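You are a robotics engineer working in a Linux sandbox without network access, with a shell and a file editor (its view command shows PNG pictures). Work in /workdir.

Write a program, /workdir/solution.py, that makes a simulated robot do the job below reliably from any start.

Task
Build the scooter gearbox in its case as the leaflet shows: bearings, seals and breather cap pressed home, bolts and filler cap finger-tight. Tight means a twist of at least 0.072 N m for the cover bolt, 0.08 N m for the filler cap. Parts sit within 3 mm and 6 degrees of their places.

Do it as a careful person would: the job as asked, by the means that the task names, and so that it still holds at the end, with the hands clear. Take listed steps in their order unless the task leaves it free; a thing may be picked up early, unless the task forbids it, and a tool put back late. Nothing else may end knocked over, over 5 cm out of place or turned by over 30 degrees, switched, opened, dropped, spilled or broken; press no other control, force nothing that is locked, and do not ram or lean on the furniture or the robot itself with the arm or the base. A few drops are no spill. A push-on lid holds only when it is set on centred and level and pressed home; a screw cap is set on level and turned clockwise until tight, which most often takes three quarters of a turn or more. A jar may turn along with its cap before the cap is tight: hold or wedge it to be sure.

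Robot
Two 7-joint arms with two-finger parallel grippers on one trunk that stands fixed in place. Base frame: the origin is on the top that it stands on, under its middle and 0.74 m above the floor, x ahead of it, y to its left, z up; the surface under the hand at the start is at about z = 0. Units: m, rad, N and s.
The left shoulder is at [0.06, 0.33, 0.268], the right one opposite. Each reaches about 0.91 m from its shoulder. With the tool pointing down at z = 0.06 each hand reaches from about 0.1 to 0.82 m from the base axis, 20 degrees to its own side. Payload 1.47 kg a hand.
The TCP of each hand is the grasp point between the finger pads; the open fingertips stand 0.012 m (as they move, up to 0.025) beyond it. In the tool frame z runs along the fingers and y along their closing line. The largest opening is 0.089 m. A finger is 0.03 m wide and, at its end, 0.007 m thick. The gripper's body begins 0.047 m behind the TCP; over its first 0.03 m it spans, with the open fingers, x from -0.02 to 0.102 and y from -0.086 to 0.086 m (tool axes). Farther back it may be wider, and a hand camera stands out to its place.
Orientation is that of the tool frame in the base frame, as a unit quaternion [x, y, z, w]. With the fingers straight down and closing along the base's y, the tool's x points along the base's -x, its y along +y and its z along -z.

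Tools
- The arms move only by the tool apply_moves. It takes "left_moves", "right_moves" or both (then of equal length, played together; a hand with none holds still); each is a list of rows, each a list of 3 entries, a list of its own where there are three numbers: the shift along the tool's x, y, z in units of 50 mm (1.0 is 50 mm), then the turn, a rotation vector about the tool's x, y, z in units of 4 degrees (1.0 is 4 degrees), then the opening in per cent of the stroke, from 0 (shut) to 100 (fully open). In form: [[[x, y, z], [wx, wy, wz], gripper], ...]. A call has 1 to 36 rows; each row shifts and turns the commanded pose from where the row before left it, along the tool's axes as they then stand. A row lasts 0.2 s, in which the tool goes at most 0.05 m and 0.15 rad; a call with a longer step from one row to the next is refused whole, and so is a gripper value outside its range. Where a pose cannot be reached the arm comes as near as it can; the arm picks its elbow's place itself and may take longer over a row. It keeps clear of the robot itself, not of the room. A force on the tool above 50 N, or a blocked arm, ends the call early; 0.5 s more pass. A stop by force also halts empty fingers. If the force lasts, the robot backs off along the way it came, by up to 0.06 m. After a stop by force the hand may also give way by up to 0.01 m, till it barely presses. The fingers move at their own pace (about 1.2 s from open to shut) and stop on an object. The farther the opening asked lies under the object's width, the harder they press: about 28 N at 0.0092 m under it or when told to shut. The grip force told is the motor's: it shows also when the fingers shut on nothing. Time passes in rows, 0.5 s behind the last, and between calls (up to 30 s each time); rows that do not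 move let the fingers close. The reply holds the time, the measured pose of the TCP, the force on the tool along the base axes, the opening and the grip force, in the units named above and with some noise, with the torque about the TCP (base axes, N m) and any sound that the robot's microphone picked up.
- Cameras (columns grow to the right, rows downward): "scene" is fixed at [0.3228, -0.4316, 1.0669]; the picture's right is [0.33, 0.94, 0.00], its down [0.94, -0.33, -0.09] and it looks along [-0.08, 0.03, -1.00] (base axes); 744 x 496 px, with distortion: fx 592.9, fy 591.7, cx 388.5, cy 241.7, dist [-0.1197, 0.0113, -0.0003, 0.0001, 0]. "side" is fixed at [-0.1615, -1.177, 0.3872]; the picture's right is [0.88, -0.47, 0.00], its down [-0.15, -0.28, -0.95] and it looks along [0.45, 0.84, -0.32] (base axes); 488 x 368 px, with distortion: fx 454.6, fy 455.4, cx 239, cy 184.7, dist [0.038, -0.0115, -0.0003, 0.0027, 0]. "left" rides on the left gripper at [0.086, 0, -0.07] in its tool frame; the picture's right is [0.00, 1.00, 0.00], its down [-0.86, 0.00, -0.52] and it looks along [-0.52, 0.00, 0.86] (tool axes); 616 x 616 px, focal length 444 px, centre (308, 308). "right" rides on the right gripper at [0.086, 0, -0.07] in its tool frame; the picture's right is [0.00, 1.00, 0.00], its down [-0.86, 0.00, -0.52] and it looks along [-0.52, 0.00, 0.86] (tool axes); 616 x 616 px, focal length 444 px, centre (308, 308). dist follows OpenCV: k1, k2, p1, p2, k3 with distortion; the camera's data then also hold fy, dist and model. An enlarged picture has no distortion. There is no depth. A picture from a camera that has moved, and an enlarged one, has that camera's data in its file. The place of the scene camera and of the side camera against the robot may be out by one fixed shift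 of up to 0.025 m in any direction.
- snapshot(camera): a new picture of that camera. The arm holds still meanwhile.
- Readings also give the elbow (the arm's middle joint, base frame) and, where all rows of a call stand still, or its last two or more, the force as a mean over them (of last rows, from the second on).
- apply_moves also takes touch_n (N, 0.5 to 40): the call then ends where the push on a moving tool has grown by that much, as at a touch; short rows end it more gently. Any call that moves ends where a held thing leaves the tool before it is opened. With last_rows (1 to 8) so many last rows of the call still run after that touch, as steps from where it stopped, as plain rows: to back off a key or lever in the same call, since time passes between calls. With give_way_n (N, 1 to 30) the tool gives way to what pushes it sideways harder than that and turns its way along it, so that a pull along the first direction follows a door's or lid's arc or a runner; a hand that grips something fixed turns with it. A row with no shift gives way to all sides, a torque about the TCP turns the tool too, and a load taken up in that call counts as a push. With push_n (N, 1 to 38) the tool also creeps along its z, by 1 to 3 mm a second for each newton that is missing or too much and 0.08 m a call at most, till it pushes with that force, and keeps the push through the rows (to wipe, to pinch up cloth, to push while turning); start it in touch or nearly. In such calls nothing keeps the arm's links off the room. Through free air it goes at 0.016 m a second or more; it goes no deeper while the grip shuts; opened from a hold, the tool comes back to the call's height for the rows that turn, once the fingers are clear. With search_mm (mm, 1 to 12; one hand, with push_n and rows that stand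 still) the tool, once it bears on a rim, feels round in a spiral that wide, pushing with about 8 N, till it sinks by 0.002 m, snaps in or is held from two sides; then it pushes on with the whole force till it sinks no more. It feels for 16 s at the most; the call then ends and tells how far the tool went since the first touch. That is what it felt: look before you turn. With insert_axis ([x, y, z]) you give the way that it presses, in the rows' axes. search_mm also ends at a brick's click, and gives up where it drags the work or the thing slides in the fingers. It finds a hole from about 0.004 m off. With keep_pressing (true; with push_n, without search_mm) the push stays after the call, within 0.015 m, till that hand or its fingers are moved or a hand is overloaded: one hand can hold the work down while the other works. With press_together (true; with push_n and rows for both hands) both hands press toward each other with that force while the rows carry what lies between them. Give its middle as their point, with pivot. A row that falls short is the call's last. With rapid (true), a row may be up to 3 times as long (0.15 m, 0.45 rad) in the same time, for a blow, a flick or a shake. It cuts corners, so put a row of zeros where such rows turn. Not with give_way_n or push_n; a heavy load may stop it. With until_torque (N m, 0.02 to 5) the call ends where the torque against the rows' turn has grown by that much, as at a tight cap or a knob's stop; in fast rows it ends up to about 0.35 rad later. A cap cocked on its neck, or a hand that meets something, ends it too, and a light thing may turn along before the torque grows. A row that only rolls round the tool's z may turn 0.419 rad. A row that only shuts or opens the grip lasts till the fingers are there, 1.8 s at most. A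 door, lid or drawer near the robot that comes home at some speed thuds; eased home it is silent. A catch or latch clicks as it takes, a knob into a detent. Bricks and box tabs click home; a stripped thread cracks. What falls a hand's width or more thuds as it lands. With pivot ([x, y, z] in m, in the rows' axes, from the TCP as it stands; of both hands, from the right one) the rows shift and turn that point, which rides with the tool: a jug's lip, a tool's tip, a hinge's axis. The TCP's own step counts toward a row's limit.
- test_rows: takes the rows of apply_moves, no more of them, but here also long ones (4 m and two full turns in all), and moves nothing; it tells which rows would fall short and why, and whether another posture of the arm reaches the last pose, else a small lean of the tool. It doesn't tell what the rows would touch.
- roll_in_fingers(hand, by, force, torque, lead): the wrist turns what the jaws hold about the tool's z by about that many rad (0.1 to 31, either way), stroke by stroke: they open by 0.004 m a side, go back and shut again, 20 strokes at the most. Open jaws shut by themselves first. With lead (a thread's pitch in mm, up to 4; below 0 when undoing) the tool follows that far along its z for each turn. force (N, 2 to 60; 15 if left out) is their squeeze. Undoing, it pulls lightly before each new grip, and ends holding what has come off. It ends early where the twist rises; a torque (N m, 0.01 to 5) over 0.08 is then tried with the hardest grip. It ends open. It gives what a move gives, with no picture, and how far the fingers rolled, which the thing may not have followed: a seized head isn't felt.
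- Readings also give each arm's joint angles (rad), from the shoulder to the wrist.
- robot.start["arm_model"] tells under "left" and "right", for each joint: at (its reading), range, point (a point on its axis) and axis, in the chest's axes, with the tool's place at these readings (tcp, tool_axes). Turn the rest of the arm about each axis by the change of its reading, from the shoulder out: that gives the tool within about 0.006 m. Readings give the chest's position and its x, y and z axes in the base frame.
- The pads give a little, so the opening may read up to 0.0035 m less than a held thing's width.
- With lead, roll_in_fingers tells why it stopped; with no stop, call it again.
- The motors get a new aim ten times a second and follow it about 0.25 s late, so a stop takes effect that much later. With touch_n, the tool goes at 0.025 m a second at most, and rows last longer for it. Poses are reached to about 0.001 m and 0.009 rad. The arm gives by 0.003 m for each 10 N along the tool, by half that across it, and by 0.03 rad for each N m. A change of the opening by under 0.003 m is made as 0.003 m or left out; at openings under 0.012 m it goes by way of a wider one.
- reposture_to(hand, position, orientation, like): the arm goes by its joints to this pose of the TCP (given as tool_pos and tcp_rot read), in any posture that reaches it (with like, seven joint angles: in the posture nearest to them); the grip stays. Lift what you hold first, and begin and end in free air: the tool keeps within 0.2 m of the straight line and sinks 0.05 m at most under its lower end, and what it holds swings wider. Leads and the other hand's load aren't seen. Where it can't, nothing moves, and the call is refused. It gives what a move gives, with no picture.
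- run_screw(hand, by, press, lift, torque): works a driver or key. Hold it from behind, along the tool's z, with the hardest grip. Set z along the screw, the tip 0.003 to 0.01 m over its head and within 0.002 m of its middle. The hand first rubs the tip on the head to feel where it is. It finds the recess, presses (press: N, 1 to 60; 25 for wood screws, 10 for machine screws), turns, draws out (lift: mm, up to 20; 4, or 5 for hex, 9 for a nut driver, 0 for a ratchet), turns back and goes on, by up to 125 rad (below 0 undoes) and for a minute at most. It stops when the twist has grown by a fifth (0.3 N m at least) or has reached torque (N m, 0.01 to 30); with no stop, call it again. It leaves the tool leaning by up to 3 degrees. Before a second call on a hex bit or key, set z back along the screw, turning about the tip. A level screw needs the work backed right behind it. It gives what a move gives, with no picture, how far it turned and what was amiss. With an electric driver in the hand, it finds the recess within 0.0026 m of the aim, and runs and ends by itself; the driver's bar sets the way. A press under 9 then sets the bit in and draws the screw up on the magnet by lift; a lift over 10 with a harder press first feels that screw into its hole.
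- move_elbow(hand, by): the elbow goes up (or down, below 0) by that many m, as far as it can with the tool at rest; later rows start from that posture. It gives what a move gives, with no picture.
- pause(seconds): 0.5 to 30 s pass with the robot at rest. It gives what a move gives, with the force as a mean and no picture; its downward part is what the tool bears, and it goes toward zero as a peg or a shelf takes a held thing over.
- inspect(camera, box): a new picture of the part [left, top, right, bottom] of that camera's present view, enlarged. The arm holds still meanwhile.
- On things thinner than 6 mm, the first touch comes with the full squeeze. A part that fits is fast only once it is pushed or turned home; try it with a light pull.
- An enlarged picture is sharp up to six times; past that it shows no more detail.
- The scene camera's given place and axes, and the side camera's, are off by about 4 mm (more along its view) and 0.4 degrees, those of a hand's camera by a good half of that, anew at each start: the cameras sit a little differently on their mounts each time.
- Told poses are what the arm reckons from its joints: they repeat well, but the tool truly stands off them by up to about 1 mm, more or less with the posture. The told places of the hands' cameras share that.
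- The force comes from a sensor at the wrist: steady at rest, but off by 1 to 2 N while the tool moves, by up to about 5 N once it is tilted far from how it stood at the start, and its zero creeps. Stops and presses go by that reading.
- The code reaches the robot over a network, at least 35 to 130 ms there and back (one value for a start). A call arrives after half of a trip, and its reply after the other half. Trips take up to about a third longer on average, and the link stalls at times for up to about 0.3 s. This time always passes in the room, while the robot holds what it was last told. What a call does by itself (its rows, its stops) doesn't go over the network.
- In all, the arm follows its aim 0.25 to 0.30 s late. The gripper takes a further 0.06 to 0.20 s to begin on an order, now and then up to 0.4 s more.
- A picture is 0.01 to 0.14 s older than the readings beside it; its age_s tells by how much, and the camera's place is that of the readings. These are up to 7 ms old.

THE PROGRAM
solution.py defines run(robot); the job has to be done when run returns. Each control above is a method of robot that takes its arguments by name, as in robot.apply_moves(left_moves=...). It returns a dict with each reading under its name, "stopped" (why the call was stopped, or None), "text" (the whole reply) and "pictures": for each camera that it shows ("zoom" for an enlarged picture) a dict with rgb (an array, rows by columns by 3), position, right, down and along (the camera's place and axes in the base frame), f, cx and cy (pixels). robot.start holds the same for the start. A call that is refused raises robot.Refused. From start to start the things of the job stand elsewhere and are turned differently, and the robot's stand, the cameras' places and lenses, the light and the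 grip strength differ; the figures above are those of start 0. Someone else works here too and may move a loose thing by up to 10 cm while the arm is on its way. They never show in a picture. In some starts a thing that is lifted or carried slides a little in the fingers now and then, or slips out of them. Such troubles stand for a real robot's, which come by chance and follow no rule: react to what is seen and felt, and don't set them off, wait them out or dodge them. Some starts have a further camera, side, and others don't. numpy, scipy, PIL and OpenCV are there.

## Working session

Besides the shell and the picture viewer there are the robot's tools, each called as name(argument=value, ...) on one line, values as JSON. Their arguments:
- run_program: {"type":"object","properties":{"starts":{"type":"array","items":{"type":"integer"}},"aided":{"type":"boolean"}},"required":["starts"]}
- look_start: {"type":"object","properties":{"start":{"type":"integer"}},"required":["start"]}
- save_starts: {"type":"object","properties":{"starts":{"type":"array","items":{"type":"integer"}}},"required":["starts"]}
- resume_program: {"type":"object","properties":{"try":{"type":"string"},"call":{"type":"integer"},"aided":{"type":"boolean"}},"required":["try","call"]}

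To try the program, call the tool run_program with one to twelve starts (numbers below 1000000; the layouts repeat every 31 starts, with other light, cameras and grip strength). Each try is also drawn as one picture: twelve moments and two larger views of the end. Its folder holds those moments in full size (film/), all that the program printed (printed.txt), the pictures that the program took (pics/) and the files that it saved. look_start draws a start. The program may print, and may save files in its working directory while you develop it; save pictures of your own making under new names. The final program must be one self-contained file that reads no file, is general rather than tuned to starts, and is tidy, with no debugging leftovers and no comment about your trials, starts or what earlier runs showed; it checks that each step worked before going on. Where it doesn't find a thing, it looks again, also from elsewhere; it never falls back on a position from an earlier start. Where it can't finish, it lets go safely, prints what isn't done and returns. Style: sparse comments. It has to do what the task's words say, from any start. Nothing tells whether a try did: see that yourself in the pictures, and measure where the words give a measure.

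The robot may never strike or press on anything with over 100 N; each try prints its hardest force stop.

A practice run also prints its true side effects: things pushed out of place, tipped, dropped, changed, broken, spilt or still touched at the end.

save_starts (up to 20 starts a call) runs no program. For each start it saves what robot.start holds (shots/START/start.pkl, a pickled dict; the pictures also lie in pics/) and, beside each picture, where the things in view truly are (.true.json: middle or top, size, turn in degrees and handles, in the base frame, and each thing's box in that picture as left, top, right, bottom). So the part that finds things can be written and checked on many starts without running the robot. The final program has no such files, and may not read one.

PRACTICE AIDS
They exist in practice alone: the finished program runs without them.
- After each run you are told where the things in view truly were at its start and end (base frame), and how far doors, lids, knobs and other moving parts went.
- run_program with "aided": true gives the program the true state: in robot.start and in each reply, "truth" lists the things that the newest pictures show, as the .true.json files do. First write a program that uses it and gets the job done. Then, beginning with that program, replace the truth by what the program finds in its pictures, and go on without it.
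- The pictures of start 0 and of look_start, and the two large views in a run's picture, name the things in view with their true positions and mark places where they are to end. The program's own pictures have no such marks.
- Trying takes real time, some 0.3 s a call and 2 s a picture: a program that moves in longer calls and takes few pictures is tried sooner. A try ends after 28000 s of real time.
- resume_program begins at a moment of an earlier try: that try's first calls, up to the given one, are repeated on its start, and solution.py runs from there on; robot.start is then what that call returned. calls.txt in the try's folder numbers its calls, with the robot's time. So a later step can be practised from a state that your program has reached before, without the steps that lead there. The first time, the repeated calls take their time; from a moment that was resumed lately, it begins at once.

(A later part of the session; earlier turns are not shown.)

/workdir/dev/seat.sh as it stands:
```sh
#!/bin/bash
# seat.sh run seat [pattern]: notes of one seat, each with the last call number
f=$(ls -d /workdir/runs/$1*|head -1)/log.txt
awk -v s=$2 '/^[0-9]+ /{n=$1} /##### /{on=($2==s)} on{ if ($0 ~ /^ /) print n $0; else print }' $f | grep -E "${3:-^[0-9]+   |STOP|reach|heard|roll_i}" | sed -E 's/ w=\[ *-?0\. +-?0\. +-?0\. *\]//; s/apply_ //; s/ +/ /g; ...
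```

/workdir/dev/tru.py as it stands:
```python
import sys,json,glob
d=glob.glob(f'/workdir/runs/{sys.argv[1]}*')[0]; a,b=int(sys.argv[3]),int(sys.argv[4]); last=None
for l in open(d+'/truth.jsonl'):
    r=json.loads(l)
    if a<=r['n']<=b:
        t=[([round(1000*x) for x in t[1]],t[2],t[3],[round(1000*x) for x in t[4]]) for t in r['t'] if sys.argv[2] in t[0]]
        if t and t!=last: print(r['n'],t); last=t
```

```bash
cd /workdir && grep -n "grip\|FLIPPED\|touch \|press \|fed\|TROUBLE\|   T " runs/041_start501/log.txt | cut -c1-170 | head -50; for r in 042 043 044 045 046; do echo == $r; cut -c1-210 runs/${r}_start501/log.txt | head -22; done
```

```text
15:   grip 31.90 [-0.    0.4   0.77] [0.1 0.5 0.6]
58:   fed -0.00 [0.1 2.4 6.7]
84:   T small ball bearing [0.083, -0.582, 0.005] -85.00 180 [0.0, 0.01]
85:   FLIPPED
125:   grip 31.30 [0.14 0.08 0.35] [0.  0.1 0.3]
147:   fed 4.11 [0.2 0.  0. ]
152:   touch 0.29
154:   press 0.19 [-4.5  1.8 17.8] False
156:   press 0.19 [-5.9  4.1 30.9] False
158:   press 0.19 [-7.6  3.9 40. ] False
164:   TROUBLE the fingers met something beside the small bearing
177:   touch 0.62
179:   press 0.32 [-1.   1.2 14.8] False
181:   press 0.42 [-7.   1.1 32.5] False
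183:   press 0.42 [-7.2  2.8 40.9] False
190:   grip 0.00 [0.61 0.15 3.  ] [1.1 0.1 2.3]
191:   TROUBLE the fingers missed the small bearing
236:   touch 0.42
238:   press 0.32 [-1.9  1.1 16.4] False
240:   press 0.42 [-7.8  3.4 35.8] False
242:   press 0.42 [-6.8  0.2 38. ] False
249:   grip 0.00 [ 1.21 -0.15  3.1 ] [-0.1  0.1  0.5]
250:   TROUBLE the fingers missed the small bearing
292:   touch 0.32
294:   press 0.32 [-3.1  0.7 16.9] False
296:   press 0.32 [-6.2  2.6 30.7] False
298:   press 0.32 [-8.7  1.3 43.1] False
305:   grip 0.00 [ 1.91 -0.55  3.3 ] [0.2 0.1 0.3]
306:   TROUBLE the fingers missed the small bearing
350:   touch 0.32
352:   press 0.42 [-3.4  1.1 17.1] False
354:   press 0.42 [-5.8  1.8 30.3] False
356:   press 0.42 [-7.2  0.5 41.7] False
363:   grip 0.00 [0.31 0.05 3.2 ] [0.2 0.1 1.3]
364:   TROUBLE the fingers missed the small bearing
409:   touch 0.22
411:   press 0.12 [-4.1  1.  16.8] False
413:   press 0.12 [-4.4  1.7 28.8] False
415:   press 0.12 [-8.1  2.5 41.1] False
422:   grip 0.00 [ 0.91 -0.15  3.2 ] [0.2 0.  0.9]
423:   TROUBLE the fingers missed the small bearing
462:   touch 0.62
464:   press 0.52 [-4.3  1.3 17.4] False
466:   press 0.42 [-6.4  1.9 30.7] False
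468:   press 0.42 [0.2 0.  0.2] False
472:384 apply_ r7 d=[ 0.   0.  17.5] w=[0. 0. 0.] g=35.6 touch_n=5 -> t=644 p=[ 240.3 -373.7   48.7] yaw=-89.7 tilt=[-0.2 -0. ] F=[-0.8 -0.1  1.8] T=[ 0.   -0.04  0.02] o
474:   grip 0.00 [ 1.41 -0.85  3.2 ] [0.6 0.1 0.7]
475:   TROUBLE the fingers missed the small bearing
524:420 apply_ r15 d=[ 0.  0. 22.] w=[0. 0. 0.] g=0.0 touch_n=4 -> t=707 p=[ 240.4 -372.6   50.6] yaw=-90.0 tilt=[ 0.  -0.2] F=[ 0.3 -0.2  0.3] T=[0.03 0.03 0.01] o=0.0/2
525:   touch 0.52
== 042
53 apply_ r2 d=[-0.6 -1.   3.6] w=[-0.1 -0.4 -0.2] g=0.0 -> t=259 p=[ 240.8 -373.1   56.6] yaw=-89.9 tilt=[ 0.1 -0.6] F=[0.2 0.1 0.1] T=[-0.01  0.02  0.  ] o=0.0/23
54 apply_ r2 d=[0. 0. 0.] w=[0. 0. 0.] g=33.5 -> t=261 p=[ 240.8 -373.1   56.6] yaw=-89.9 tilt=[ 0.1 -0.6] F=[0.3 0.1 0.2] T=[-0.02  0.04  0.  ] o=34.0/0
55 apply_ r8 d=[ 0.  0. 11.] w=[0. 0. 0.] g=33.5 touch_n=6 -> t=263 p=[ 241.1 -372.7   48.9] yaw=-89.9 tilt=[ 0.1 -0.6] F=[0.1 0.3 0.7] T=[ 0.02  0.   -0.01] o=34.0/0 STOP stopped in row 8 (right hand): touch
   probe 33.50 0 [ 0.9 -0.1  0.5] [0.1 0.3 0.7]
56 apply_ r3 d=[0.  0.  3.1] w=[0. 0. 0.] g=33.5 -> t=264 p=[ 241.2 -372.8   48.8] yaw=-89.8 tilt=[ 0.  -0.3] F=[-2.4  0.6 11.2] T=[ 0.12 -0.03  0.03] o=34.0/0
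     pressed [ 1.  -0.2  0.4] [-2.4  0.6 11.2]
57 snapsh
58 apply_ r2 d=[-0.2  1.  -3. ] w=[0. 0. 0.] g=33.5 -> t=266 p=[ 241.2 -372.7   48.9] yaw=-89.8 tilt=[ 0.2 -0.5] F=[0.2 0.5 0.7] T=[-0.02 -0.01 -0.01] o=34.0/0
59 apply_ r1 d=[ 0.  0. -8.] w=[0. 0. 0.] g=33.5 -> t=266 p=[ 241.1 -373.1   56.5] yaw=-89.8 tilt=[ 0.2 -0.5] F=[ 0.  -0.1 -0.1] T=[ 0.02 -0.01 -0.01] o=34.0/0
60 apply_ r2 d=[ 0.2 -1.   0.5] w=[0. 0. 0.] g=33.5 -> t=268 p=[ 241.1 -373.    56.5] yaw=-89.8 tilt=[ 0.1 -0.6] F=[-0.3  0.2  0.2] T=[-0.04 -0.05 -0.01] o=34.0/0
61 apply_ r2 d=[0. 0. 0.] w=[0. 0. 0.] g=35.5 -> t=268 p=[ 241.2 -373.    56.5] yaw=-89.8 tilt=[ 0.1 -0.6] F=[-0.2  0.   0.1] T=[-0.01 -0.03 -0.01] o=34.0/0
62 apply_ r8 d=[ 0.  0. 11.] w=[0. 0. 0.] g=35.5 touch_n=6 -> t=271 p=[ 241.2 -372.8   48.9] yaw=-89.8 tilt=[ 0.2 -0.5] F=[0.  0.  0.7] T=[-0.02  0.   -0.01] o=34.0/0 STOP stopped in row 7 (right hand): touch
   probe 35.50 0 [ 1.   -0.2   0.62] [0.  0.  0.7]
63 apply_ r3 d=[0.  0.  3.1] w=[0. 0. 0.] g=35.5 -> t=272 p=[ 241.2 -372.9   48.8] yaw=-89.8 tilt=[ 0.  -0.2] F=[-2.1  0.2 11.2] T=[ 0.16 -0.04  0.04] o=34.0/0
     pressed [ 1.   -0.3   0.52] [-2.1  0.2 11.2]
64 snapsh
65 apply_ r2 d=[-0.3  1.  -3. ] w=[0. 0. 0.] g=35.5 -> t=273 p=[ 241.2 -372.8   48.9] yaw=-89.9 tilt=[ 0.1 -0.2] F=[-0.1  0.2  0.6] T=[ 0.01 -0.01 -0.02] o=34.0/0
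66 apply_ r1 d=[ 0.  0. -8.] w=[0. 0. 0.] g=35.5 -> t=274 p=[ 241.2 -373.    56.4] yaw=-89.9 tilt=[ 0.1 -0.4] F=[0.  0.2 0. ] T=[-0.02  0.   -0.01] o=34.0/0
67 apply_ r4 d=[10.  -1.  -1.5] w=[ 0. 12.  0.] g=35.5 -> t=276 p=[ 239.9 -367.3   58. ] yaw=-89.9 tilt=[ 0.2 11.1] F=[ -3.1 -12.   -4.3] T=[-0.18  0.04  0.03] o=35.3/0
68 apply_ r2 d=[0. 0. 0.] w=[0. 0. 0.] g=34.0 -> t=278 p=[ 240.8 -365.9   57.9] yaw=-90.0 tilt=[ 0.  11.3] F=[-2.6 -8.3 -2.9] T=[-0.18 -0.05 -0.08] o=34.0/0
69 apply_ r8 d=[-2.3  0.  10.8] w=[0. 0. 0.] g=34.0 touch_n=6 -> t=279 p=[ 240.7 -366.2   57.8] yaw=-90.0 tilt=[ 0.1 11.4] F=[-2.1 -5.3  1. ] T=[-0.04 -0.03 -0.04] o=34.0/0 STOP stopped in row 3 (right hand): t
   probe 34 -12 [ 0.5  -3.21  6.84] [-2.1 -5.3  1. ]
== 043
53 apply_ r2 d=[-0.6 -0.8  3.7] w=[-0.1 -0.4 -0.2] g=0.0 -> t=259 p=[ 240.8 -373.1   56.6] yaw=-89.9 tilt=[ 0.1 -0.6] F=[0.  0.1 0.4] T=[-0.01  0.    0.  ] o=0.0/23
54 apply_ r2 d=[0. 0. 0.] w=[0. 0. 0.] g=35.0 -> t=261 p=[ 240.8 -373.1   56.6] yaw=-89.9 tilt=[ 0.1 -0.6] F=[-0.1  0.   0. ] T=[ 0.    0.   -0.01] o=34.9/0
55 apply_ r8 d=[ 0.  0. 11.] w=[0. 0. 0.] g=35.0 touch_n=6 -> t=263 p=[ 240.8 -373.    48.9] yaw=-89.9 tilt=[ 0.1 -0.6] F=[-0.1  0.1  0.7] T=[-0.02 -0.01  0.  ] o=34.9/0 STOP stopped in row 8 (right hand): touc
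56 apply_ r2 d=[ 0.  -0.   1.6] w=[0. 0. 0.] g=35.0 -> t=264 p=[ 240.9 -373.    48.8] yaw=-89.8 tilt=[-0.1 -0.4] F=[-1.8  0.1  7.7] T=[ 0.12 -0.06  0.05] o=34.9/0
   pressed 5 [ 0.5  -0.4   0.49] [-1.8  0.1  7.7]
57 apply_ r2 d=[0. 0. 0.] w=[0. 0. 0.] g=0.0 -> t=266 p=[ 242.2 -373.2   50.5] yaw=-89.8 tilt=[-0.1 -0.1] F=[-0.2  0.3  1. ] T=[-0.01  0.    0.  ] o=0.0/22 STOP stopped in row 2 (right hand): the held thing lef
     closed 0.00 [ 1.8  -0.6   2.19] [-0.2  0.3  1. ]
58 apply_ r1 d=[-0.6  1.8  0. ] w=[0. 0. 0.] g=0.0 -> t=267 p=[ 244.2 -373.4   50.4] yaw=-89.8 tilt=[-0.1 -0.2] F=[0.  0.1 0.3] T=[-0.01 -0.01 -0.01] o=0.0/21
     eased 0.00
59 apply_ r3 d=[ 0.  0. -3.] w=[0. 0. 0.] g=0.0 touch_n=6 -> t=268 p=[ 244.5 -374.2   53. ] yaw=-89.8 tilt=[-0.1 -0.2] F=[ 0.   0.1 -0.1] T=[-0.02  0.    0.  ] o=0.0/22
     lifted 0.00 [ 0.   0.1 -0.1]
60 snapsh
   T small ball bearing [0.24, -0.373, 0.021] -13.00 180 [0.016, 0.026]
61 apply_ r2 d=[0. 0. 0.] w=[0. 0. 0.] g=35.0 -> t=270 p=[ 241.5 -374.3   52.8] yaw=-89.9 tilt=[-0.2 -0.1] F=[-5.7 -0.3  1.9] T=[-0.02 -0.14  0.03] o=34.0/0
62 apply_ r3 d=[ 1.6 -4.1 -3.3] w=[-0.1  0.2  0.2] g=35.0 -> t=271 p=[ 240.5 -372.7   56.7] yaw=-89.8 tilt=[-0.1 -0.2] F=[0.  0.  0.2] T=[-0.01 -0.01  0.  ] o=34.9/0
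63 apply_ r2 d=[0. 0. 0.] w=[0. 0. 0.] g=35.0 -> t=272 p=[ 240.4 -372.7   56.6] yaw=-89.8 tilt=[-0.1 -0.2] F=[0.  0.1 0.2] T=[-0.02  0.01 -0.01] o=34.9/0
64 apply_ r8 d=[ 0.  0. 11.] w=[0. 0. 0.] g=35.0 touch_n=6 -> t=274 p=[ 240.5 -372.8   48.5] yaw=-89.8 tilt=[-0.1 -0.1] F=[-0.3 -0.2  0.6] T=[ 0.02 -0.06 -0.02] o=34.9/0 STOP stopped in row 8 (right hand): touc
65 apply_ r3 d=[-0.  -0.   3.1] w=[0. 0. 0.] g=35.0 -> t=276 p=[ 240.5 -372.7   48.5] yaw=-89.8 tilt=[0. 0.] F=[-1.8 -0.9 11.2] T=[-0.04  0.06  0.06] o=34.9/0
   pressed 10 [ 0.1  -0.1   0.19] [-1.8 -0.9 11.2]
66 apply_ r2 d=[0. 0. 0.] w=[0. 0. 0.] g=0.0 -> t=277 p=[ 242.2 -372.4   50.6] yaw=-90.0 tilt=[-0.2  0. ] F=[0.2 0.  0.1] T=[ 0.    0.02 -0.01] o=0.0/20 STOP stopped in row 2 (right hand): the force on the tool
     closed 0.00 [1.8  0.2  2.29] [0.2 0.  0.1]
67 apply_ r1 d=[0.2 1.8 0. ] w=[0. 0. 0.] g=0.0 -> t=278 p=[ 244.8 -371.9   50.9] yaw=-90.0 tilt=[-0.1 -0.1] F=[0.  0.2 0. ] T=[-0.02 -0.01 -0.01] o=0.0/20 || stops so far: 1, the hardest at 50 N
== 044
53 apply_ r6 d=[0. 0. 8.] w=[0. 0. 0.] g=43.0 touch_n=5 -> t=115 p=[  23.6 -497.    23.7] yaw=-179.9 tilt=[-0.2 -0. ] F=[0.3 0.1 0.6] T=[-0.03 -0.01  0.01] o=43.3/0 STOP stopped in row 6 (right hand): touch
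54 apply_ r2 d=[ 0.  -0.   1.9] w=[0. 0. 0.] g=43.0 -> t=116 p=[  23.5 -497.3   23.5] yaw=180.0 tilt=[-0.1  0.2] F=[0.5 1.9 9.6] T=[ 0.03 -0.12  0.01] o=44.1/2
   table -0.03 [0.5 1.9 9.6]
55 apply_ r1 d=[ 0.4  0.3 -1.7] w=[0. 0. 0.] g=43.0 -> t=117 p=[  23.6 -497.4   23.7] yaw=-180.0 tilt=[-0.2 -0. ] F=[0.2 0.1 1.7] T=[-0.02 -0.07  0.01] o=43.3/0
56 apply_ r1 d=[-0.  0. -8.] w=[0. 0. 0.] g=43.0 -> t=118 p=[  23.4 -497.3   31.4] yaw=-180.0 tilt=[-0.2 -0. ] F=[0.1 0.1 0. ] T=[-0.01  0.01  0.  ] o=43.3/0
57 apply_ r2 d=[0. 0. 0.] w=[0. 0. 0.] g=36.0 -> t=119 p=[  23.4 -497.2   31.3] yaw=-180.0 tilt=[-0.2 -0. ] F=[-0.1  0.  -0.1] T=[ 0.   -0.01  0.  ] o=36.3/0
58 apply_ r2 d=[-0.4 -0.3 -4. ] w=[0.  0.2 0. ] g=36.0 -> t=120 p=[  23.2 -497.2   36.2] yaw=180.0 tilt=[ 0.1 -0.3] F=[0.2 0.  0.3] T=[-0.01  0.02  0.  ] o=36.3/0
59 apply_ r4 d=[0. 0. 4.] w=[0. 0. 0.] g=36.0 -> t=121 p=[  23.3 -497.1   31.2] yaw=180.0 tilt=[ 0.1 -0.3] F=[0.1 0.1 0.3] T=[-0.01  0.01  0.  ] o=36.3/0
60 apply_ r2 d=[0. 0. 0.] w=[0. 0. 0.] g=0.0 -> t=123 p=[  23.3 -497.3   31.2] yaw=-180.0 tilt=[0.5 0. ] F=[0.1 0.2 0.2] T=[-0.04 -0.01  0.  ] o=31.9/28
   depth 3.00 got 3.29 3.29 31.90 [0.1 0.2 0.2]
61 apply_ r4 d=[ 0.  0. -5.] w=[0. 0. 0.] g=0.0 -> t=124 p=[  23.1 -496.8   36.5] yaw=-180.0 tilt=[0.5 0. ] F=[-0.1  0.1 -0.4] T=[-0.01 -0.02 -0.01] o=31.9/28
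     lifted 31.90
62 snapsh
   T small ball bearing [0.023, -0.497, 0.01] -113.00 0 [0.005, 0.015]
63 apply_ r6 d=[0. 0. 8.] w=[0. 0. 0.] g=0.0 touch_n=4 -> t=126 p=[  23.5 -497.    31.3] yaw=-180.0 tilt=[0.5 0. ] F=[0.  0.  0.3] T=[-0.02 -0.02  0.  ] o=31.9/28 STOP stopped in row 6 (right hand): touch
     down 3.19 [0.  0.  0.3]
64 apply_ r3 d=[0.  0.  3.9] w=[0. 0. 0.] g=0.0 -> t=128 p=[  23.6 -497.1   31. ] yaw=179.9 tilt=[0.1 0.3] F=[ 2.3  4.4 18.1] T=[ 0.1  -0.04 -0.05] o=31.9/28
     push 3.49 [ 2.3  4.4 18.1] 31.90
65 apply_ r3 d=[ 0.3 -0.6  3.3] w=[0. 0. 0.] g=0.0 -> t=129 p=[  23.4 -497.2   27.9] yaw=179.8 tilt=[0.  0.2] F=[-1.   3.4 18.6] T=[ 0.1   0.02 -0.03] o=31.9/27
66 apply_ r3 d=[-0.1 -0.5  3.1] w=[0. 0. 0.] g=0.0 -> t=130 p=[  23.3 -496.8   25.1] yaw=179.8 tilt=[0.1 0.1] F=[ 1.1  2.4 18.6] T=[ 0.02 -0.01 -0.05] o=31.9/28
67 apply_ r3 d=[ 0.2 -0.3  3.1] w=[0. 0. 0.] g=0.0 -> t=131 p=[  23.3 -496.8   25.1] yaw=179.8 tilt=[ 0. -0.] F=[ 1.2  9.3 47.7] T=[ 0.36 -0.28 -0.27] o=31.9/28
     push 9.39 [ 1.2  9.3 47.7] 31.90
== 045
53 apply_ r3 d=[0. 0. 0.] w=[0. 0. 0.] g=0.0 -> t=246 p=[ 240.2 -371.9   49.1] yaw=-90.2 tilt=[-0.1  0.2] F=[ 0.2  0.1 -0.2] T=[0.   0.03 0.  ] o=31.3/28
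   rest [0. 0. 0.] [ 0.2  0.1 -0.2] [0.   0.03 0.  ] [-0. -0.  0.]
54 apply_ r3 d=[ 0.   0.8 -0. ] w=[0. 0. 0.] g=0.0 -> t=248 p=[ 240.4 -371.8   49.1] yaw=-90.3 tilt=[-0.3  0.3] F=[-2.7  0.5  0.9] T=[ 0.01  0.03 -0.02] o=31.3/28
   x0.8 [0.2 0.1 0. ] [-2.7  0.5  0.9] [ 0.01  0.03 -0.02] [ 0.08  0.24 -0.16]
55 apply_ r3 d=[ 0.   0.8 -0. ] w=[0. 0. 0.] g=0.0 -> t=249 p=[ 240.4 -371.8   49.1] yaw=-90.2 tilt=[-0.3  0.3] F=[-2.8  0.6  0.8] T=[-0.01  0.03 -0.01] o=31.3/28
   x1.6 [0.2 0.1 0. ] [-2.8  0.6  0.8] [-0.01  0.03 -0.01] [0.08 0.24 0.  ]
56 apply_ r3 d=[-0.  -1.6  0. ] w=[0. 0. 0.] g=0.0 -> t=250 p=[ 240.3 -371.8   49.1] yaw=-90.2 tilt=[-0.2  0.3] F=[-0.7  0.1  0. ] T=[ 0.    0.   -0.01] o=31.3/28
   x0 [0.1 0.1 0. ] [-0.7  0.1  0. ] [ 0.    0.   -0.01] [0.08 0.08 0.  ]
57 apply_ r3 d=[-0.  -0.8  0. ] w=[0. 0. 0.] g=0.0 -> t=251 p=[ 240.3 -371.8   49.1] yaw=-90.2 tilt=[-0.2  0.3] F=[-0.4  0.3  0.1] T=[-0.01  0.03 -0.01] o=31.3/28
   x-0.8 [0.1 0.1 0. ] [-0.4  0.3  0.1] [-0.01  0.03 -0.01] [0.08 0.08 0.  ]
58 apply_ r3 d=[-0.  -0.8  0. ] w=[0. 0. 0.] g=0.0 -> t=253 p=[ 240.  -372.    49.1] yaw=-90.2 tilt=[0.  0.5] F=[1.  2.3 0. ] T=[ 0.05 -0.07  0.01] o=31.3/27
   x-1.6 [-0.2 -0.1  0. ] [1.  2.3 0. ] [ 0.05 -0.07  0.01] [ 0.24 -0.08 -0.  ]
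59 apply_ r3 d=[ 0.   1.6 -0. ] w=[0. 0. 0.] g=0.0 -> t=254 p=[ 240.  -371.9   49.1] yaw=-90.2 tilt=[-0.1  0.2] F=[0.  0.4 0.1] T=[ 0.01 -0.04  0.  ] o=31.3/28
   x0 [-0.2  0.   0. ] [0.  0.4 0.1] [ 0.01 -0.04  0.  ] [-0. -0.  0.]
60 apply_ r3 d=[ 0.8 -0.   0. ] w=[0. 0. 0.] g=0.0 -> t=255 p=[ 240.3 -371.7   49.1] yaw=-90.2 tilt=[-0.2  0.2] F=[-1.9 -1.6  0.7] T=[-0.08  0.02 -0.01] o=31.3/28
   y0.8 [0.1 0.2 0. ] [-1.9 -1.6  0.7] [-0.08  0.02 -0.01] [-0.08  0.08  0.  ]
61 apply_ r3 d=[ 0.8 -0.   0. ] w=[0. 0. 0.] g=0.0 -> t=256 p=[ 240.2 -371.5   49.1] yaw=-90.2 tilt=[-0.2  0.1] F=[-1.7 -4.8  1. ] T=[-0.11  0.01 -0.02] o=31.3/28
   y1.6 [0.  0.4 0. ] [-1.7 -4.8  1. ] [-0.11  0.01 -0.02] [-0.16  0.16  0.  ]
62 apply_ r3 d=[-1.6  0.  -0. ] w=[0. 0. 0.] g=0.0 -> t=258 p=[ 240.3 -371.9   49.1] yaw=-90.2 tilt=[-0.2  0.4] F=[-1.9  1.8  0.3] T=[0.03 0.04 0.  ] o=31.3/28
   y0 [0.1 0.  0. ] [-1.9  1.8  0.3] [0.03 0.04 0.  ] [0.16 0.16 0.  ]
63 apply_ r3 d=[-0.8  0.  -0. ] w=[0. 0. 0.] g=0.0 -> t=259 p=[ 240.3 -371.9   49.1] yaw=-90.2 tilt=[-0.2  0.4] F=[-2.   2.   0.3] T=[0.   0.03 0.  ] o=31.3/28
   y-0.8 [0.1 0.  0. ] [-2.   2.   0.3] [0.   0.03 0.  ] [0.16 0.16 0.  ]
== 046
53 apply_ r3 d=[0. 0. 0.] w=[0. 0. 0.] g=0.0 -> t=133 p=[ 240.4 -372.9   49.1] yaw=-89.8 tilt=[-0.2  0.1] F=[-0.1  0.1  0.5] T=[-0.04  0.    0.  ] o=31.5/28
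   rest [ 0.  -0.1  0. ] [-0.1  0.1  0.5] [-0.04  0.    0.  ] [-0. -0. -0.]
54 apply_ r3 d=[-0.   0.8 -0. ] w=[0. 0. 0.] g=0.0 -> t=134 p=[ 240.4 -372.8   49.1] yaw=-90.0 tilt=[-0.3  0. ] F=[-1.8 -2.2  1.1] T=[-0.05  0.01 -0.02] o=31.5/28
   x0.8 [0. 0. 0.] [-1.8 -2.2  1.1] [-0.05  0.01 -0.02] [-0.08  0.08 -0.16]
55 apply_ r3 d=[-0.   0.8 -0. ] w=[0. 0. 0.] g=0.0 -> t=135 p=[ 240.6 -372.9   49.1] yaw=-89.8 tilt=[-0.5  0.2] F=[-2.6 -0.2  1.1] T=[-0.03  0.06  0.  ] o=31.5/28
   x1.6 [ 0.2 -0.1  0. ] [-2.6 -0.2  1.1] [-0.03  0.06  0.  ] [0.08 0.24 0.  ]
56 apply_ r3 d=[ 0.  -1.6  0. ] w=[0. 0. 0.] g=0.0 -> t=137 p=[ 240.4 -372.9   49.1] yaw=-89.8 tilt=[-0.2  0.1] F=[-0.3 -0.1  0.1] T=[-0.03  0.04  0.  ] o=31.5/28
   x0 [ 0.  -0.1  0. ] [-0.3 -0.1  0.1] [-0.03  0.04  0.  ] [-0. -0. -0.]
57 apply_ r3 d=[ 0.  -0.8  0. ] w=[0. 0. 0.] g=0.0 -> t=138 p=[ 240.2 -372.7   49.1] yaw=-89.8 tilt=[-0.2 -0. ] F=[ 0.7 -2.2  0.4] T=[-0.1  -0.05 -0.02] o=31.5/28
   x-0.8 [-0.2  0.1  0. ] [ 0.7 -2.2  0.4] [-0.1  -0.05 -0.02] [-0.08 -0.08  0.  ]
58 apply_ r3 d=[ 0.  -0.8  0. ] w=[0. 0. 0.] g=0.0 -> t=139 p=[ 239.9 -372.9   49.1] yaw=-89.8 tilt=[0. 0.] F=[ 2.8 -1.  -0.3] T=[-0.02 -0.04 -0.02] o=31.5/28
   x-1.6 [-0.5 -0.1  0. ] [ 2.8 -1.  -0.3] [-0.02 -0.04 -0.02] [-0.08 -0.24 -0.  ]
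59 apply_ r3 d=[-0.   1.6 -0. ] w=[0. 0. 0.] g=0.0 -> t=140 p=[ 240.2 -372.7   49.1] yaw=-89.8 tilt=[-0.3 -0. ] F=[-0.5 -2.4  1.1] T=[-0.06  0.01  0.  ] o=31.5/28
   x0 [-0.2  0.1  0. ] [-0.5 -2.4  1.1] [-0.06  0.01  0.  ] [-0.08  0.08  0.  ]
60 apply_ r3 d=[0.8 0.  0. ] w=[0. 0. 0.] g=0.0 -> t=142 p=[ 240.2 -372.7   49.1] yaw=-89.8 tilt=[-0.3 -0. ] F=[-0.9 -2.5  0.8] T=[-0.06 -0.04  0.  ] o=31.5/28
   y0.8 [-0.2  0.1  0. ] [-0.9 -2.5  0.8] [-0.06 -0.04  0.  ] [-0.08  0.08  0.  ]
61 apply_ r3 d=[0.8 0.  0. ] w=[0. 0. 0.] g=0.0 -> t=143 p=[ 240.3 -372.5   49.2] yaw=-90.0 tilt=[-0.4 -0.4] F=[-1.8 -6.5  1.6] T=[-0.17 -0.02  0.01] o=31.5/28
   y1.6 [-0.1  0.3  0.1] [-1.8 -6.5  1.6] [-0.17 -0.02  0.01] [-0.49  0.16 -0.16]
62 apply_ r3 d=[-1.6 -0.  -0. ] w=[0. 0. 0.] g=0.0 -> t=144 p=[ 240.2 -372.6   49.1] yaw=-90.0 tilt=[-0.2 -0.1] F=[-0.1 -0.5 -0.2] T=[-0.02  0.    0.  ] o=31.5/28
   y0 [-0.2  0.2  0. ] [-0.1 -0.5 -0.2] [-0.02  0.    0.  ] [-0.16 -0.   -0.16]
63 apply_ r3 d=[-0.8 -0.  -0. ] w=[0. 0. 0.] g=0.0 -> t=145 p=[ 240.5 -373.    49.1] yaw=-89.8 tilt=[-0.4 -0.1] F=[-1.2  2.1  0.1] T=[0.02 0.03 0.  ] o=31.5/28
   y-0.8 [ 0.1 -0.2  0. ] [-1.2  2.1  0.1] [0.02 0.03 0.  ] [-0.16  0.16  0.  ]
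```

```bash
cd /workdir && W=190 dev/seat.sh 052_start720 8 | grep -v "sighting\|second" | head -70; python dev/tru.py 052_start720 "dowel" 600 700 | cut -c1-150
```

```text
458 ##### 8 dowel 21
458 found [237.79 -726.97 9. ] 0.00
458 usual 15 0.00
465 look dowel [0.29 1.51 -0.01] -0.01 0.03 1.00
468 grip 11.50 [0.01 0.06 0.16] [0.6 -1.1 0.5]
469 ref [0.07 0.02 12.41] [-0.39 0.06 12.41] [-0.22 0.06 12.25] [-0.02 0.12] 1.00 1.00
470 carry [31. 31. 31. 31. 31. 31. 34. 72. 78. 78. 78. 78. 78. 78. 78.] -2.00
472 DROPPED [299.25 -412.52 108.24]
473 TROUBLE the part slipped out of the fingers
477 locate [-0.47 -0.15 0.02] -0.01 0.77
478 revisit [12.5 3.14 14.13] [1.32 0.33] 0.63 0.00
526 found [239.28 -421.15 63.28] 6.68
526 usual -6.03 6.68
526 odd -4.66 (array([-0.2 , 0.19, -0.96]), np.float64(12.0), np.float64(8.537736462515939e-07))
532 grip 14.50 [0.34 -0.57 1.44] [1. -2.9 3. ]
533 r6 d=[-6.8 -1.5 -24. ] g=0.0 -> t=841 p=[242.7 -424.8 111.3] yaw=147.3 tilt=[-11.4 11.2] F=[0.6 -0.6 0.2] T=[0.07 0.08 -0.01] o=0.0/1 STOP row 6: the held thing left the tool; the comman
533 TROUBLE the part slipped out of the fingers
640 found [386.9 -506.8 6. ] 90.00
640 usual -272.00 90.00
640 odd -7.56 (array([-0.11, 0.86, -0.49]), np.float64(12.0), np.float64(15.999999999999972))
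644 r10 d=[-21.2 0. 12.2] g=20.0 touch_n=5 -> t=1058 p=[384.5 -523.2 36.4] yaw=-77.1 tilt=[-6.2 49.5] F=[-0.2 0.1 0.9] T=[-0.09 -0.02 -0.01] o=20.0/0 STOP row 7: touch
644 TROUBLE the fingers met something beside the dowel
663 found [386.37 -506.67 6. ] 90.00
663 usual -272.01 90.00
663 odd -6.72 (array([0.13, 0.21, -0.97]), np.float64(12.0), np.float64(89.99999999999999))
667 r10 d=[4.3 0. 24.1] g=20.0 touch_n=5 -> t=1128 p=[380.7 -507.3 38. ] yaw=103.3 tilt=[7.4 11.9] F=[0.5 -0.1 0.5] T=[0. 0.08 0.01] o=20.0/0 STOP row 8: touch
667 TROUBLE the fingers met something beside the dowel
685 found [387.29 -506.54 6. ] 90.00
685 usual -272.01 90.00
685 odd -7.75 (array([0.36, -0.8 , -0.47]), np.float64(12.0), np.float64(8.537736462515939e-07))
695 r3 d=[-28.6 0. 16.5] g=20.0 touch_n=5 -> t=1206 p=[360. -492.6 70.6] yaw=103.2 tilt=[20.9 -46.1] F=[0.2 -1. 1.4] T=[0.24 0.07 0.02] o=20.0/0 STOP row 2: touch
695 TROUBLE the fingers met something beside the dowel
718 found [386.8 -507.55 6. ] 90.00
718 usual -272.30 90.00
718 odd -6.96 (array([0.13, 0.21, -0.97]), np.float64(11.998708494946104), np.float64(89.99999999999999))
723 grip 11.50 [0.15 -0.27 -0.13] [0.3 0. 0.8]
724 rest [260. -660. 18.] 330.00 90.00 [-0.15 0.09 -0.99]
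728 lined [0.21 -0.02 0.22]
745 fed 0.02 [-1.2 1.9 5.7]
748 TROUBLE the dowel had to be set right
766 found [260.07 -659.5 6. ] 90.00
766 usual -272.01 90.00
766 odd 6 (array([0.66, -0.38, -0.64]), np.float64(12.0), np.float64(15.999999999999972))
771 grip 11.50 [-0.06 0.4 0.67] [0.3 -0.9 0.8]
772 rest [110. -620. 18.] 0.00 16.00 [0.41 0. -0.91]
776 lined [-0.18 -0.12 0.51]
793 fed -0.59 [-0.2 1.5 4.5]
796 TROUBLE the dowel had to be set right
797 found [110. -620. 9.] 0.00
797 usual 15 0.00
801 look dowel [-0.97 -0.21 0.01] 0.01 0.03 0.98
804 grip 12.00 [0.08 -0.2 -0.36] [0.4 -0.4 0.9]
805 ref [-0.23 -0.08 11.89] [-0.38 0.05 11.89] [-0.17 0.06 11.69] [0.24 0.05] 1.00 1.00
806 carry [31. 31. 31. 35. 73. 83. 121. 121. 121. 121. 121. 121.] -1.89
808 hold [-0.38 0.05 11.89] [0.1 -0. -0.09] 0.00 [0.25 0.01] 1.00
809 locate [-0.8 -0.18 0.21] 0.01 0.65
811 hold [-0.38 0.05 11.89] [0.08 -0. -0.08] 0.00 [0.26 0.02] 1.00
812 locate [-0.42 -0.19 0.32] -0.07 0.61
813 lined [0.02 -0.21 0.49]
824 fed 3.39 [-3.1 -0.4 17. ]
829 r11 d=[-0.4 0.1 15.6] w=[0. -0.3 0. ] g=0.0 touch_n=4 -> t=1445 p=[298.8 -412.8 101.5] yaw=-165.3 tilt=[0.3 0.2] F=[0.3 -0.4 1.3] T=[0.06 0.05 0.03] o=0.0/23 STOP row 10: touch
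829 touch 3.47
832 press 3.27 [-4.6 1.5 15.6] False
836 press 0.17 [-5.7 0.5 27.6] False
838 press -0.03 [-7.1 4.9 38.8] False
842 sight dowel [0.39 0.21 0.24] [0.18 0.01] 0.98
601 [([386, -507, 6], 13.0, 90, [-2, 15]), ([321, -728, 9], -107.0, 0, [0, 18])]
```

```bash
cd /workdir && W=170 dev/seat.sh 052_start720 12 | grep -v "sighting" | head -90; python dev/tru.py 052_start720 "bolt" 1040 1060 | cut -c1-250
```

```text
1027 ##### 12 bolt 24
1027 found [411.83 -607.3 18. ] 0.00
1027 usual 13.20 0.00
1034 look bolt [0.11 0.82 0.24] 0.24 0.66 0.87
1037 grip 12.70 [0.42 -0.16 0.06] [0.1 -0.4 1. ]
1038 ref [-0.25 0.45 18.36] [-0.11 0.06 18.36] [-0.26 0.06 18.52] [-1.07 0.27] 0.76 0.74
1039 carry [31. 31. 31. 31. 31. 31. 47. 85. 85. 85. 114. 114.] -2.20
1041 DROPPED [205.61 -343.38 141.24]
1042 TROUBLE the part slipped out of the fingers
1046 locate [-0.78 -0.8 0.1 ] -0.04 0.89
1047 revisit [-0.06 -7.04 13.88] [1.48 -5.03] 0.66 1.00
1047 found [204.05 -349.24 77.89] 5.25
1047 usual -0.29 5.25
1047 odd 6 (array([-0.15, 0.21, -0.97]), np.float64(14.342649630208415), np.float64(0.0))
1057 grip 16.80 [0.1 -0.34 -0.02] [0.3 0.7 1.3]
1058 rest [411.94 -606.48 36.24] 90.00 0.00 [-0. 0.18 -0.98]
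1063 lined [-0.3 -0.77 -0.07]
1065 lined [-0.1 0.33 0.73]
1071 fed 14.24 [-0.8 0.9 5. ]
1074 lined [0.5 -0.12 -0.07]
1076 lined [-0.7 -0.22 0.53]
1078 lined [0.2 -0.32 0.33]
1084 fed 14.74 [-0.9 0.9 5.2]
1087 lined [0.3 -0.32 0.33]
1089 lined [-0.6 -0.32 -0.27]
1091 lined [0.3 -0.32 0.33]
1093 lined [0.7 0.48 -0.27]
1103 fed 13.93 [-2. 0.7 7.1]
1106 lined [0.15 0.03 0.33]
1112 fed 14.14 [-1.2 0.5 5. ]
1115 lined [0.05 0.13 0.23]
1121 fed 14.24 [-1.4 0.8 5.3]
1124 lined [0.6 0.72 -0.17]
1126 lined [-0.6 -0.17 -1.07]
1128 lined [0.2 0.63 0.03]
1130 lined [0.3 -0.87 0.43]
1139 fed 14.64 [-1.2 0.8 5.3]
1142 lined [0.4 0.73 -0.77]
1144 lined [0.4 0.33 0.23]
1146 lined [0. -0.27 -0.57]
1152 fed 14.14 [-1.5 1. 5.3]
1155 lined [-0.05 0.73 -0.27]
1157 lined [-0.05 0.53 0.23]
1159 lined [0.05 0.73 -0.87]
1161 lined [-0.05 -0.27 0.23]
1167 fed 14.53 [-1.4 -0.8 5. ]
1170 lined [0.05 0.93 -0.87]
1172 lined [-0.05 0.03 0.03]
1178 fed 14.23 [-1.8 -0.3 4.7]
1181 lined [0.65 1.33 -0.17]
1183 lined [0.15 0.43 -0.57]
1185 lined [0.45 0.43 -1.27]
1187 lined [0.15 -0.67 -0.27]
1196 fed 14.23 [-1.5 0.6 5.4]
1199 lined [0.75 0.93 -0.87]
1201 lined [0.25 0.13 -0.97]
1207 fed 13.74 [-1.5 1.4 5.3]
1210 r18 d=[3.6 -1.8 26.4] g=0.0 touch_n=3 -> t=1869 p=[411.7 -608.8 47.4] yaw=90.0 tilt=[0. 10.] F=[-0.4 -0.7 1. ] T=[0.04 -0.1 -0.01] o=16.5/28 STOP row 18: touch
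1213 TROUBLE the bolt had to be set right
1215 found [412.05 -606.65 18.24] 0.66
1215 usual 14.16 0.66
1221 look bolt [-0.35 2.2 0.02] 0.25 0.45 0.60
1224 grip 13.20 [-0.03 -0.1 0.05] [-0.4 -0.6 1.1]
1225 ref [-0.05 -0.04 18.35] [0.2 0.2 18.35] [-0.33 0.17 19. ] [2.58 3.85] 0.74 0.75
1226 carry [32. 32. 32. 32. 32. 32. 47. 85. 85. 85. 114. 114.] -2.25
1228 hold [0.2 0.2 18.35] [1.19 0.05 -1.43] 0.14 [4.44 3.87] 0.79
1228 TROUBLE the bolt hangs askew in the fingers
1229 carry [124. 124. 124. 124. 124. 124. 124. 124. 124. 124. 124. 124.] 0.76
1231 hold [0.1 0.26 18.25] [0.89 -0.03 -0.84] -0.05 [4.27 3.79] 0.87
1232 lined [0.08 0.03 0.4 ]
1237 fed 16.01 [-0.4 0.5 4.7]
1240 hold [0.13 0.23 18.28] [0.75 -0.02 -0.77] -0.00 [4.23 3.66] 0.88
1241 lined [0.07 0.38 0.1 ]
1246 fed 16.00 [-0.4 0.3 5. ]
1249 hold [0.13 0.21 18.28] [0.78 -0.01 -0.82] 0.01 [4.2 3.47] 0.88
1250 lined [0.08 1.05 -0.41]
1252 lined [-0.04 -0.22 0.29]
1257 fed 15.89 [-0.6 0.8 4.8]
1260 hold [0.12 0.21 18.27] [0.81 -0.01 -0.87] 0.03 [4.14 3.05] 0.84
1261 lined [0.43 0.47 -0.1 ]
1263 lined [0.33 0.27 0.1 ]
1265 lined [-0.67 1.17 -0.5 ]
1267 lined [0.43 -0.53 -0.1 ]
1275 fed 15.90 [-0.7 0.4 4.9]
1278 hold [0.1 0.19 18.25] [0.8 -0.02 -0.84] 0.01 [4.16 2.9 ] 0.85
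1279 lined [0.7 1.48 -0.4 ]
1281 lined [0.3 0.18 0. ]
1286 fed 15.91 [-1. 0.6 6.7]
1289 hold [0.09 0.17 18.25] [0.83 -0.03 -0.89] 0.03 [4.17 2.32] 0.82
1290 lined [-0.06 1.21 0.12]
1046 [([205, -347, 80], -58.0, 14, [60, 100]), ([414, -642, 18], -87.0, 0, [0, 36]), ([416, -678, 18], -87.0, 0, [0, 36]), ([418, -714, 18], -87.0, 0, [0, 36])]
```

```bash
cd /workdir && python - <<'E'
import cv2,numpy as np,glob
d='runs/052_start720/'
ims=[cv2.resize(cv2.imread(d+f'fit_{n:04d}.jpg'),(520,520)) for n in (1047,1221,1225,1228,1034,1038)]
cv2.imwrite('/tmp/b.jpg',np.vstack([np.hstack(ims[:3]),np.hstack(ims[3:])]))
E
python dev/tru.py 052_start720 "bolt" 1214 1245 | cut -c1-60;  W=150 dev/seat.sh 052_start720 12 | grep -v "sighting\|lined" | tail -32
```

```text
1221 [([413, -603, 18], -105.0, 6, [-1, 37]), ([414, -639, 1
1225 [([413, -603, 18], -103.0, 6, [-1, 37]), ([414, -639, 1
1228 [([204, -343, 106], -65.0, 2, [87, 124]), ([414, -639, 
1231 [([412, -606, 49], -87.0, 0, [31, 66]), ([414, -639, 18
1240 [([412, -606, 41], -87.0, 0, [23, 58]), ([414, -639, 18
1221 look bolt [-0.35 2.2 0.02] 0.25 0.45 0.60
1224 grip 13.20 [-0.03 -0.1 0.05] [-0.4 -0.6 1.1]
1225 ref [-0.05 -0.04 18.35] [0.2 0.2 18.35] [-0.33 0.17 19. ] [2.58 3.85] 0.74 0.75
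1226 carry [32. 32. 32. 32. 32. 32. 47. 85. 85. 85. 114. 114.] -2.25
1228 hold [0.2 0.2 18.35] [1.19 0.05 -1.43] 0.14 [4.44 3.87] 0.79
1228 TROUBLE the bolt hangs askew in the fingers
1229 carry [124. 124. 124. 124. 124. 124. 124. 124. 124. 124. 124. 124.] 0.76
1231 hold [0.1 0.26 18.25] [0.89 -0.03 -0.84] -0.05 [4.27 3.79] 0.87
1237 fed 16.01 [-0.4 0.5 4.7]
1240 hold [0.13 0.23 18.28] [0.75 -0.02 -0.77] -0.00 [4.23 3.66] 0.88
1246 fed 16.00 [-0.4 0.3 5. ]
1249 hold [0.13 0.21 18.28] [0.78 -0.01 -0.82] 0.01 [4.2 3.47] 0.88
1257 fed 15.89 [-0.6 0.8 4.8]
1260 hold [0.12 0.21 18.27] [0.81 -0.01 -0.87] 0.03 [4.14 3.05] 0.84
1275 fed 15.90 [-0.7 0.4 4.9]
1278 hold [0.1 0.19 18.25] [0.8 -0.02 -0.84] 0.01 [4.16 2.9 ] 0.85
1286 fed 15.91 [-1. 0.6 6.7]
1289 hold [0.09 0.17 18.25] [0.83 -0.03 -0.89] 0.03 [4.17 2.32] 0.82
1316 fed -0.18 [-1. 0.4 4.6]
1321 found [412.05 -606.65 18.24] 0.66
1321 usual 14.16 0.66
1324 look bolt [2.23 4.06 0.18] 0.42 1.02 0.87
1327 grip 13.20 [1.25 0.8 -0.22] [-0.6 -0.8 1. ]
1328 ref [0.63 1.37 18.08] [0.88 0.03 18.07] [0.73 0.03 18.24] [-1.27 -2.28] 0.74 0.75
1329 carry [31. 31. 31. 31. 31. 31. 48. 85. 85. 85. 114. 114.] -2.25
1331 hold [0.88 0.03 18.07] [-0.19 -0.02 0.21] -0.01 [-0.59 -2.37] 0.83
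1332 locate [-1.03 -0.73 -0.03] 0.05 0.89
1334 hold [0.88 0.01 18.07] [-0.3 0.02 0.33] -0.01 [-0.52 -2.47] 0.84
1335 locate [-0.78 -0.74 0.14] 0.13 0.88
1352 fed 18.65 [1. 0.3 0.4]
1353 r3 d=[0.1 0.2 5.6] g=0.0 touch_n=4 -> t=2010 p=[203.1 -344.1 118.6] yaw=115.2 tilt=[1.7 1.2] F=[0.5 -0.8 0.3] T=[0.11 -0.12 0.03] o=13.2/27 STOP 
1363 fed 8.05 [-1.3 0.6 5.9]
```

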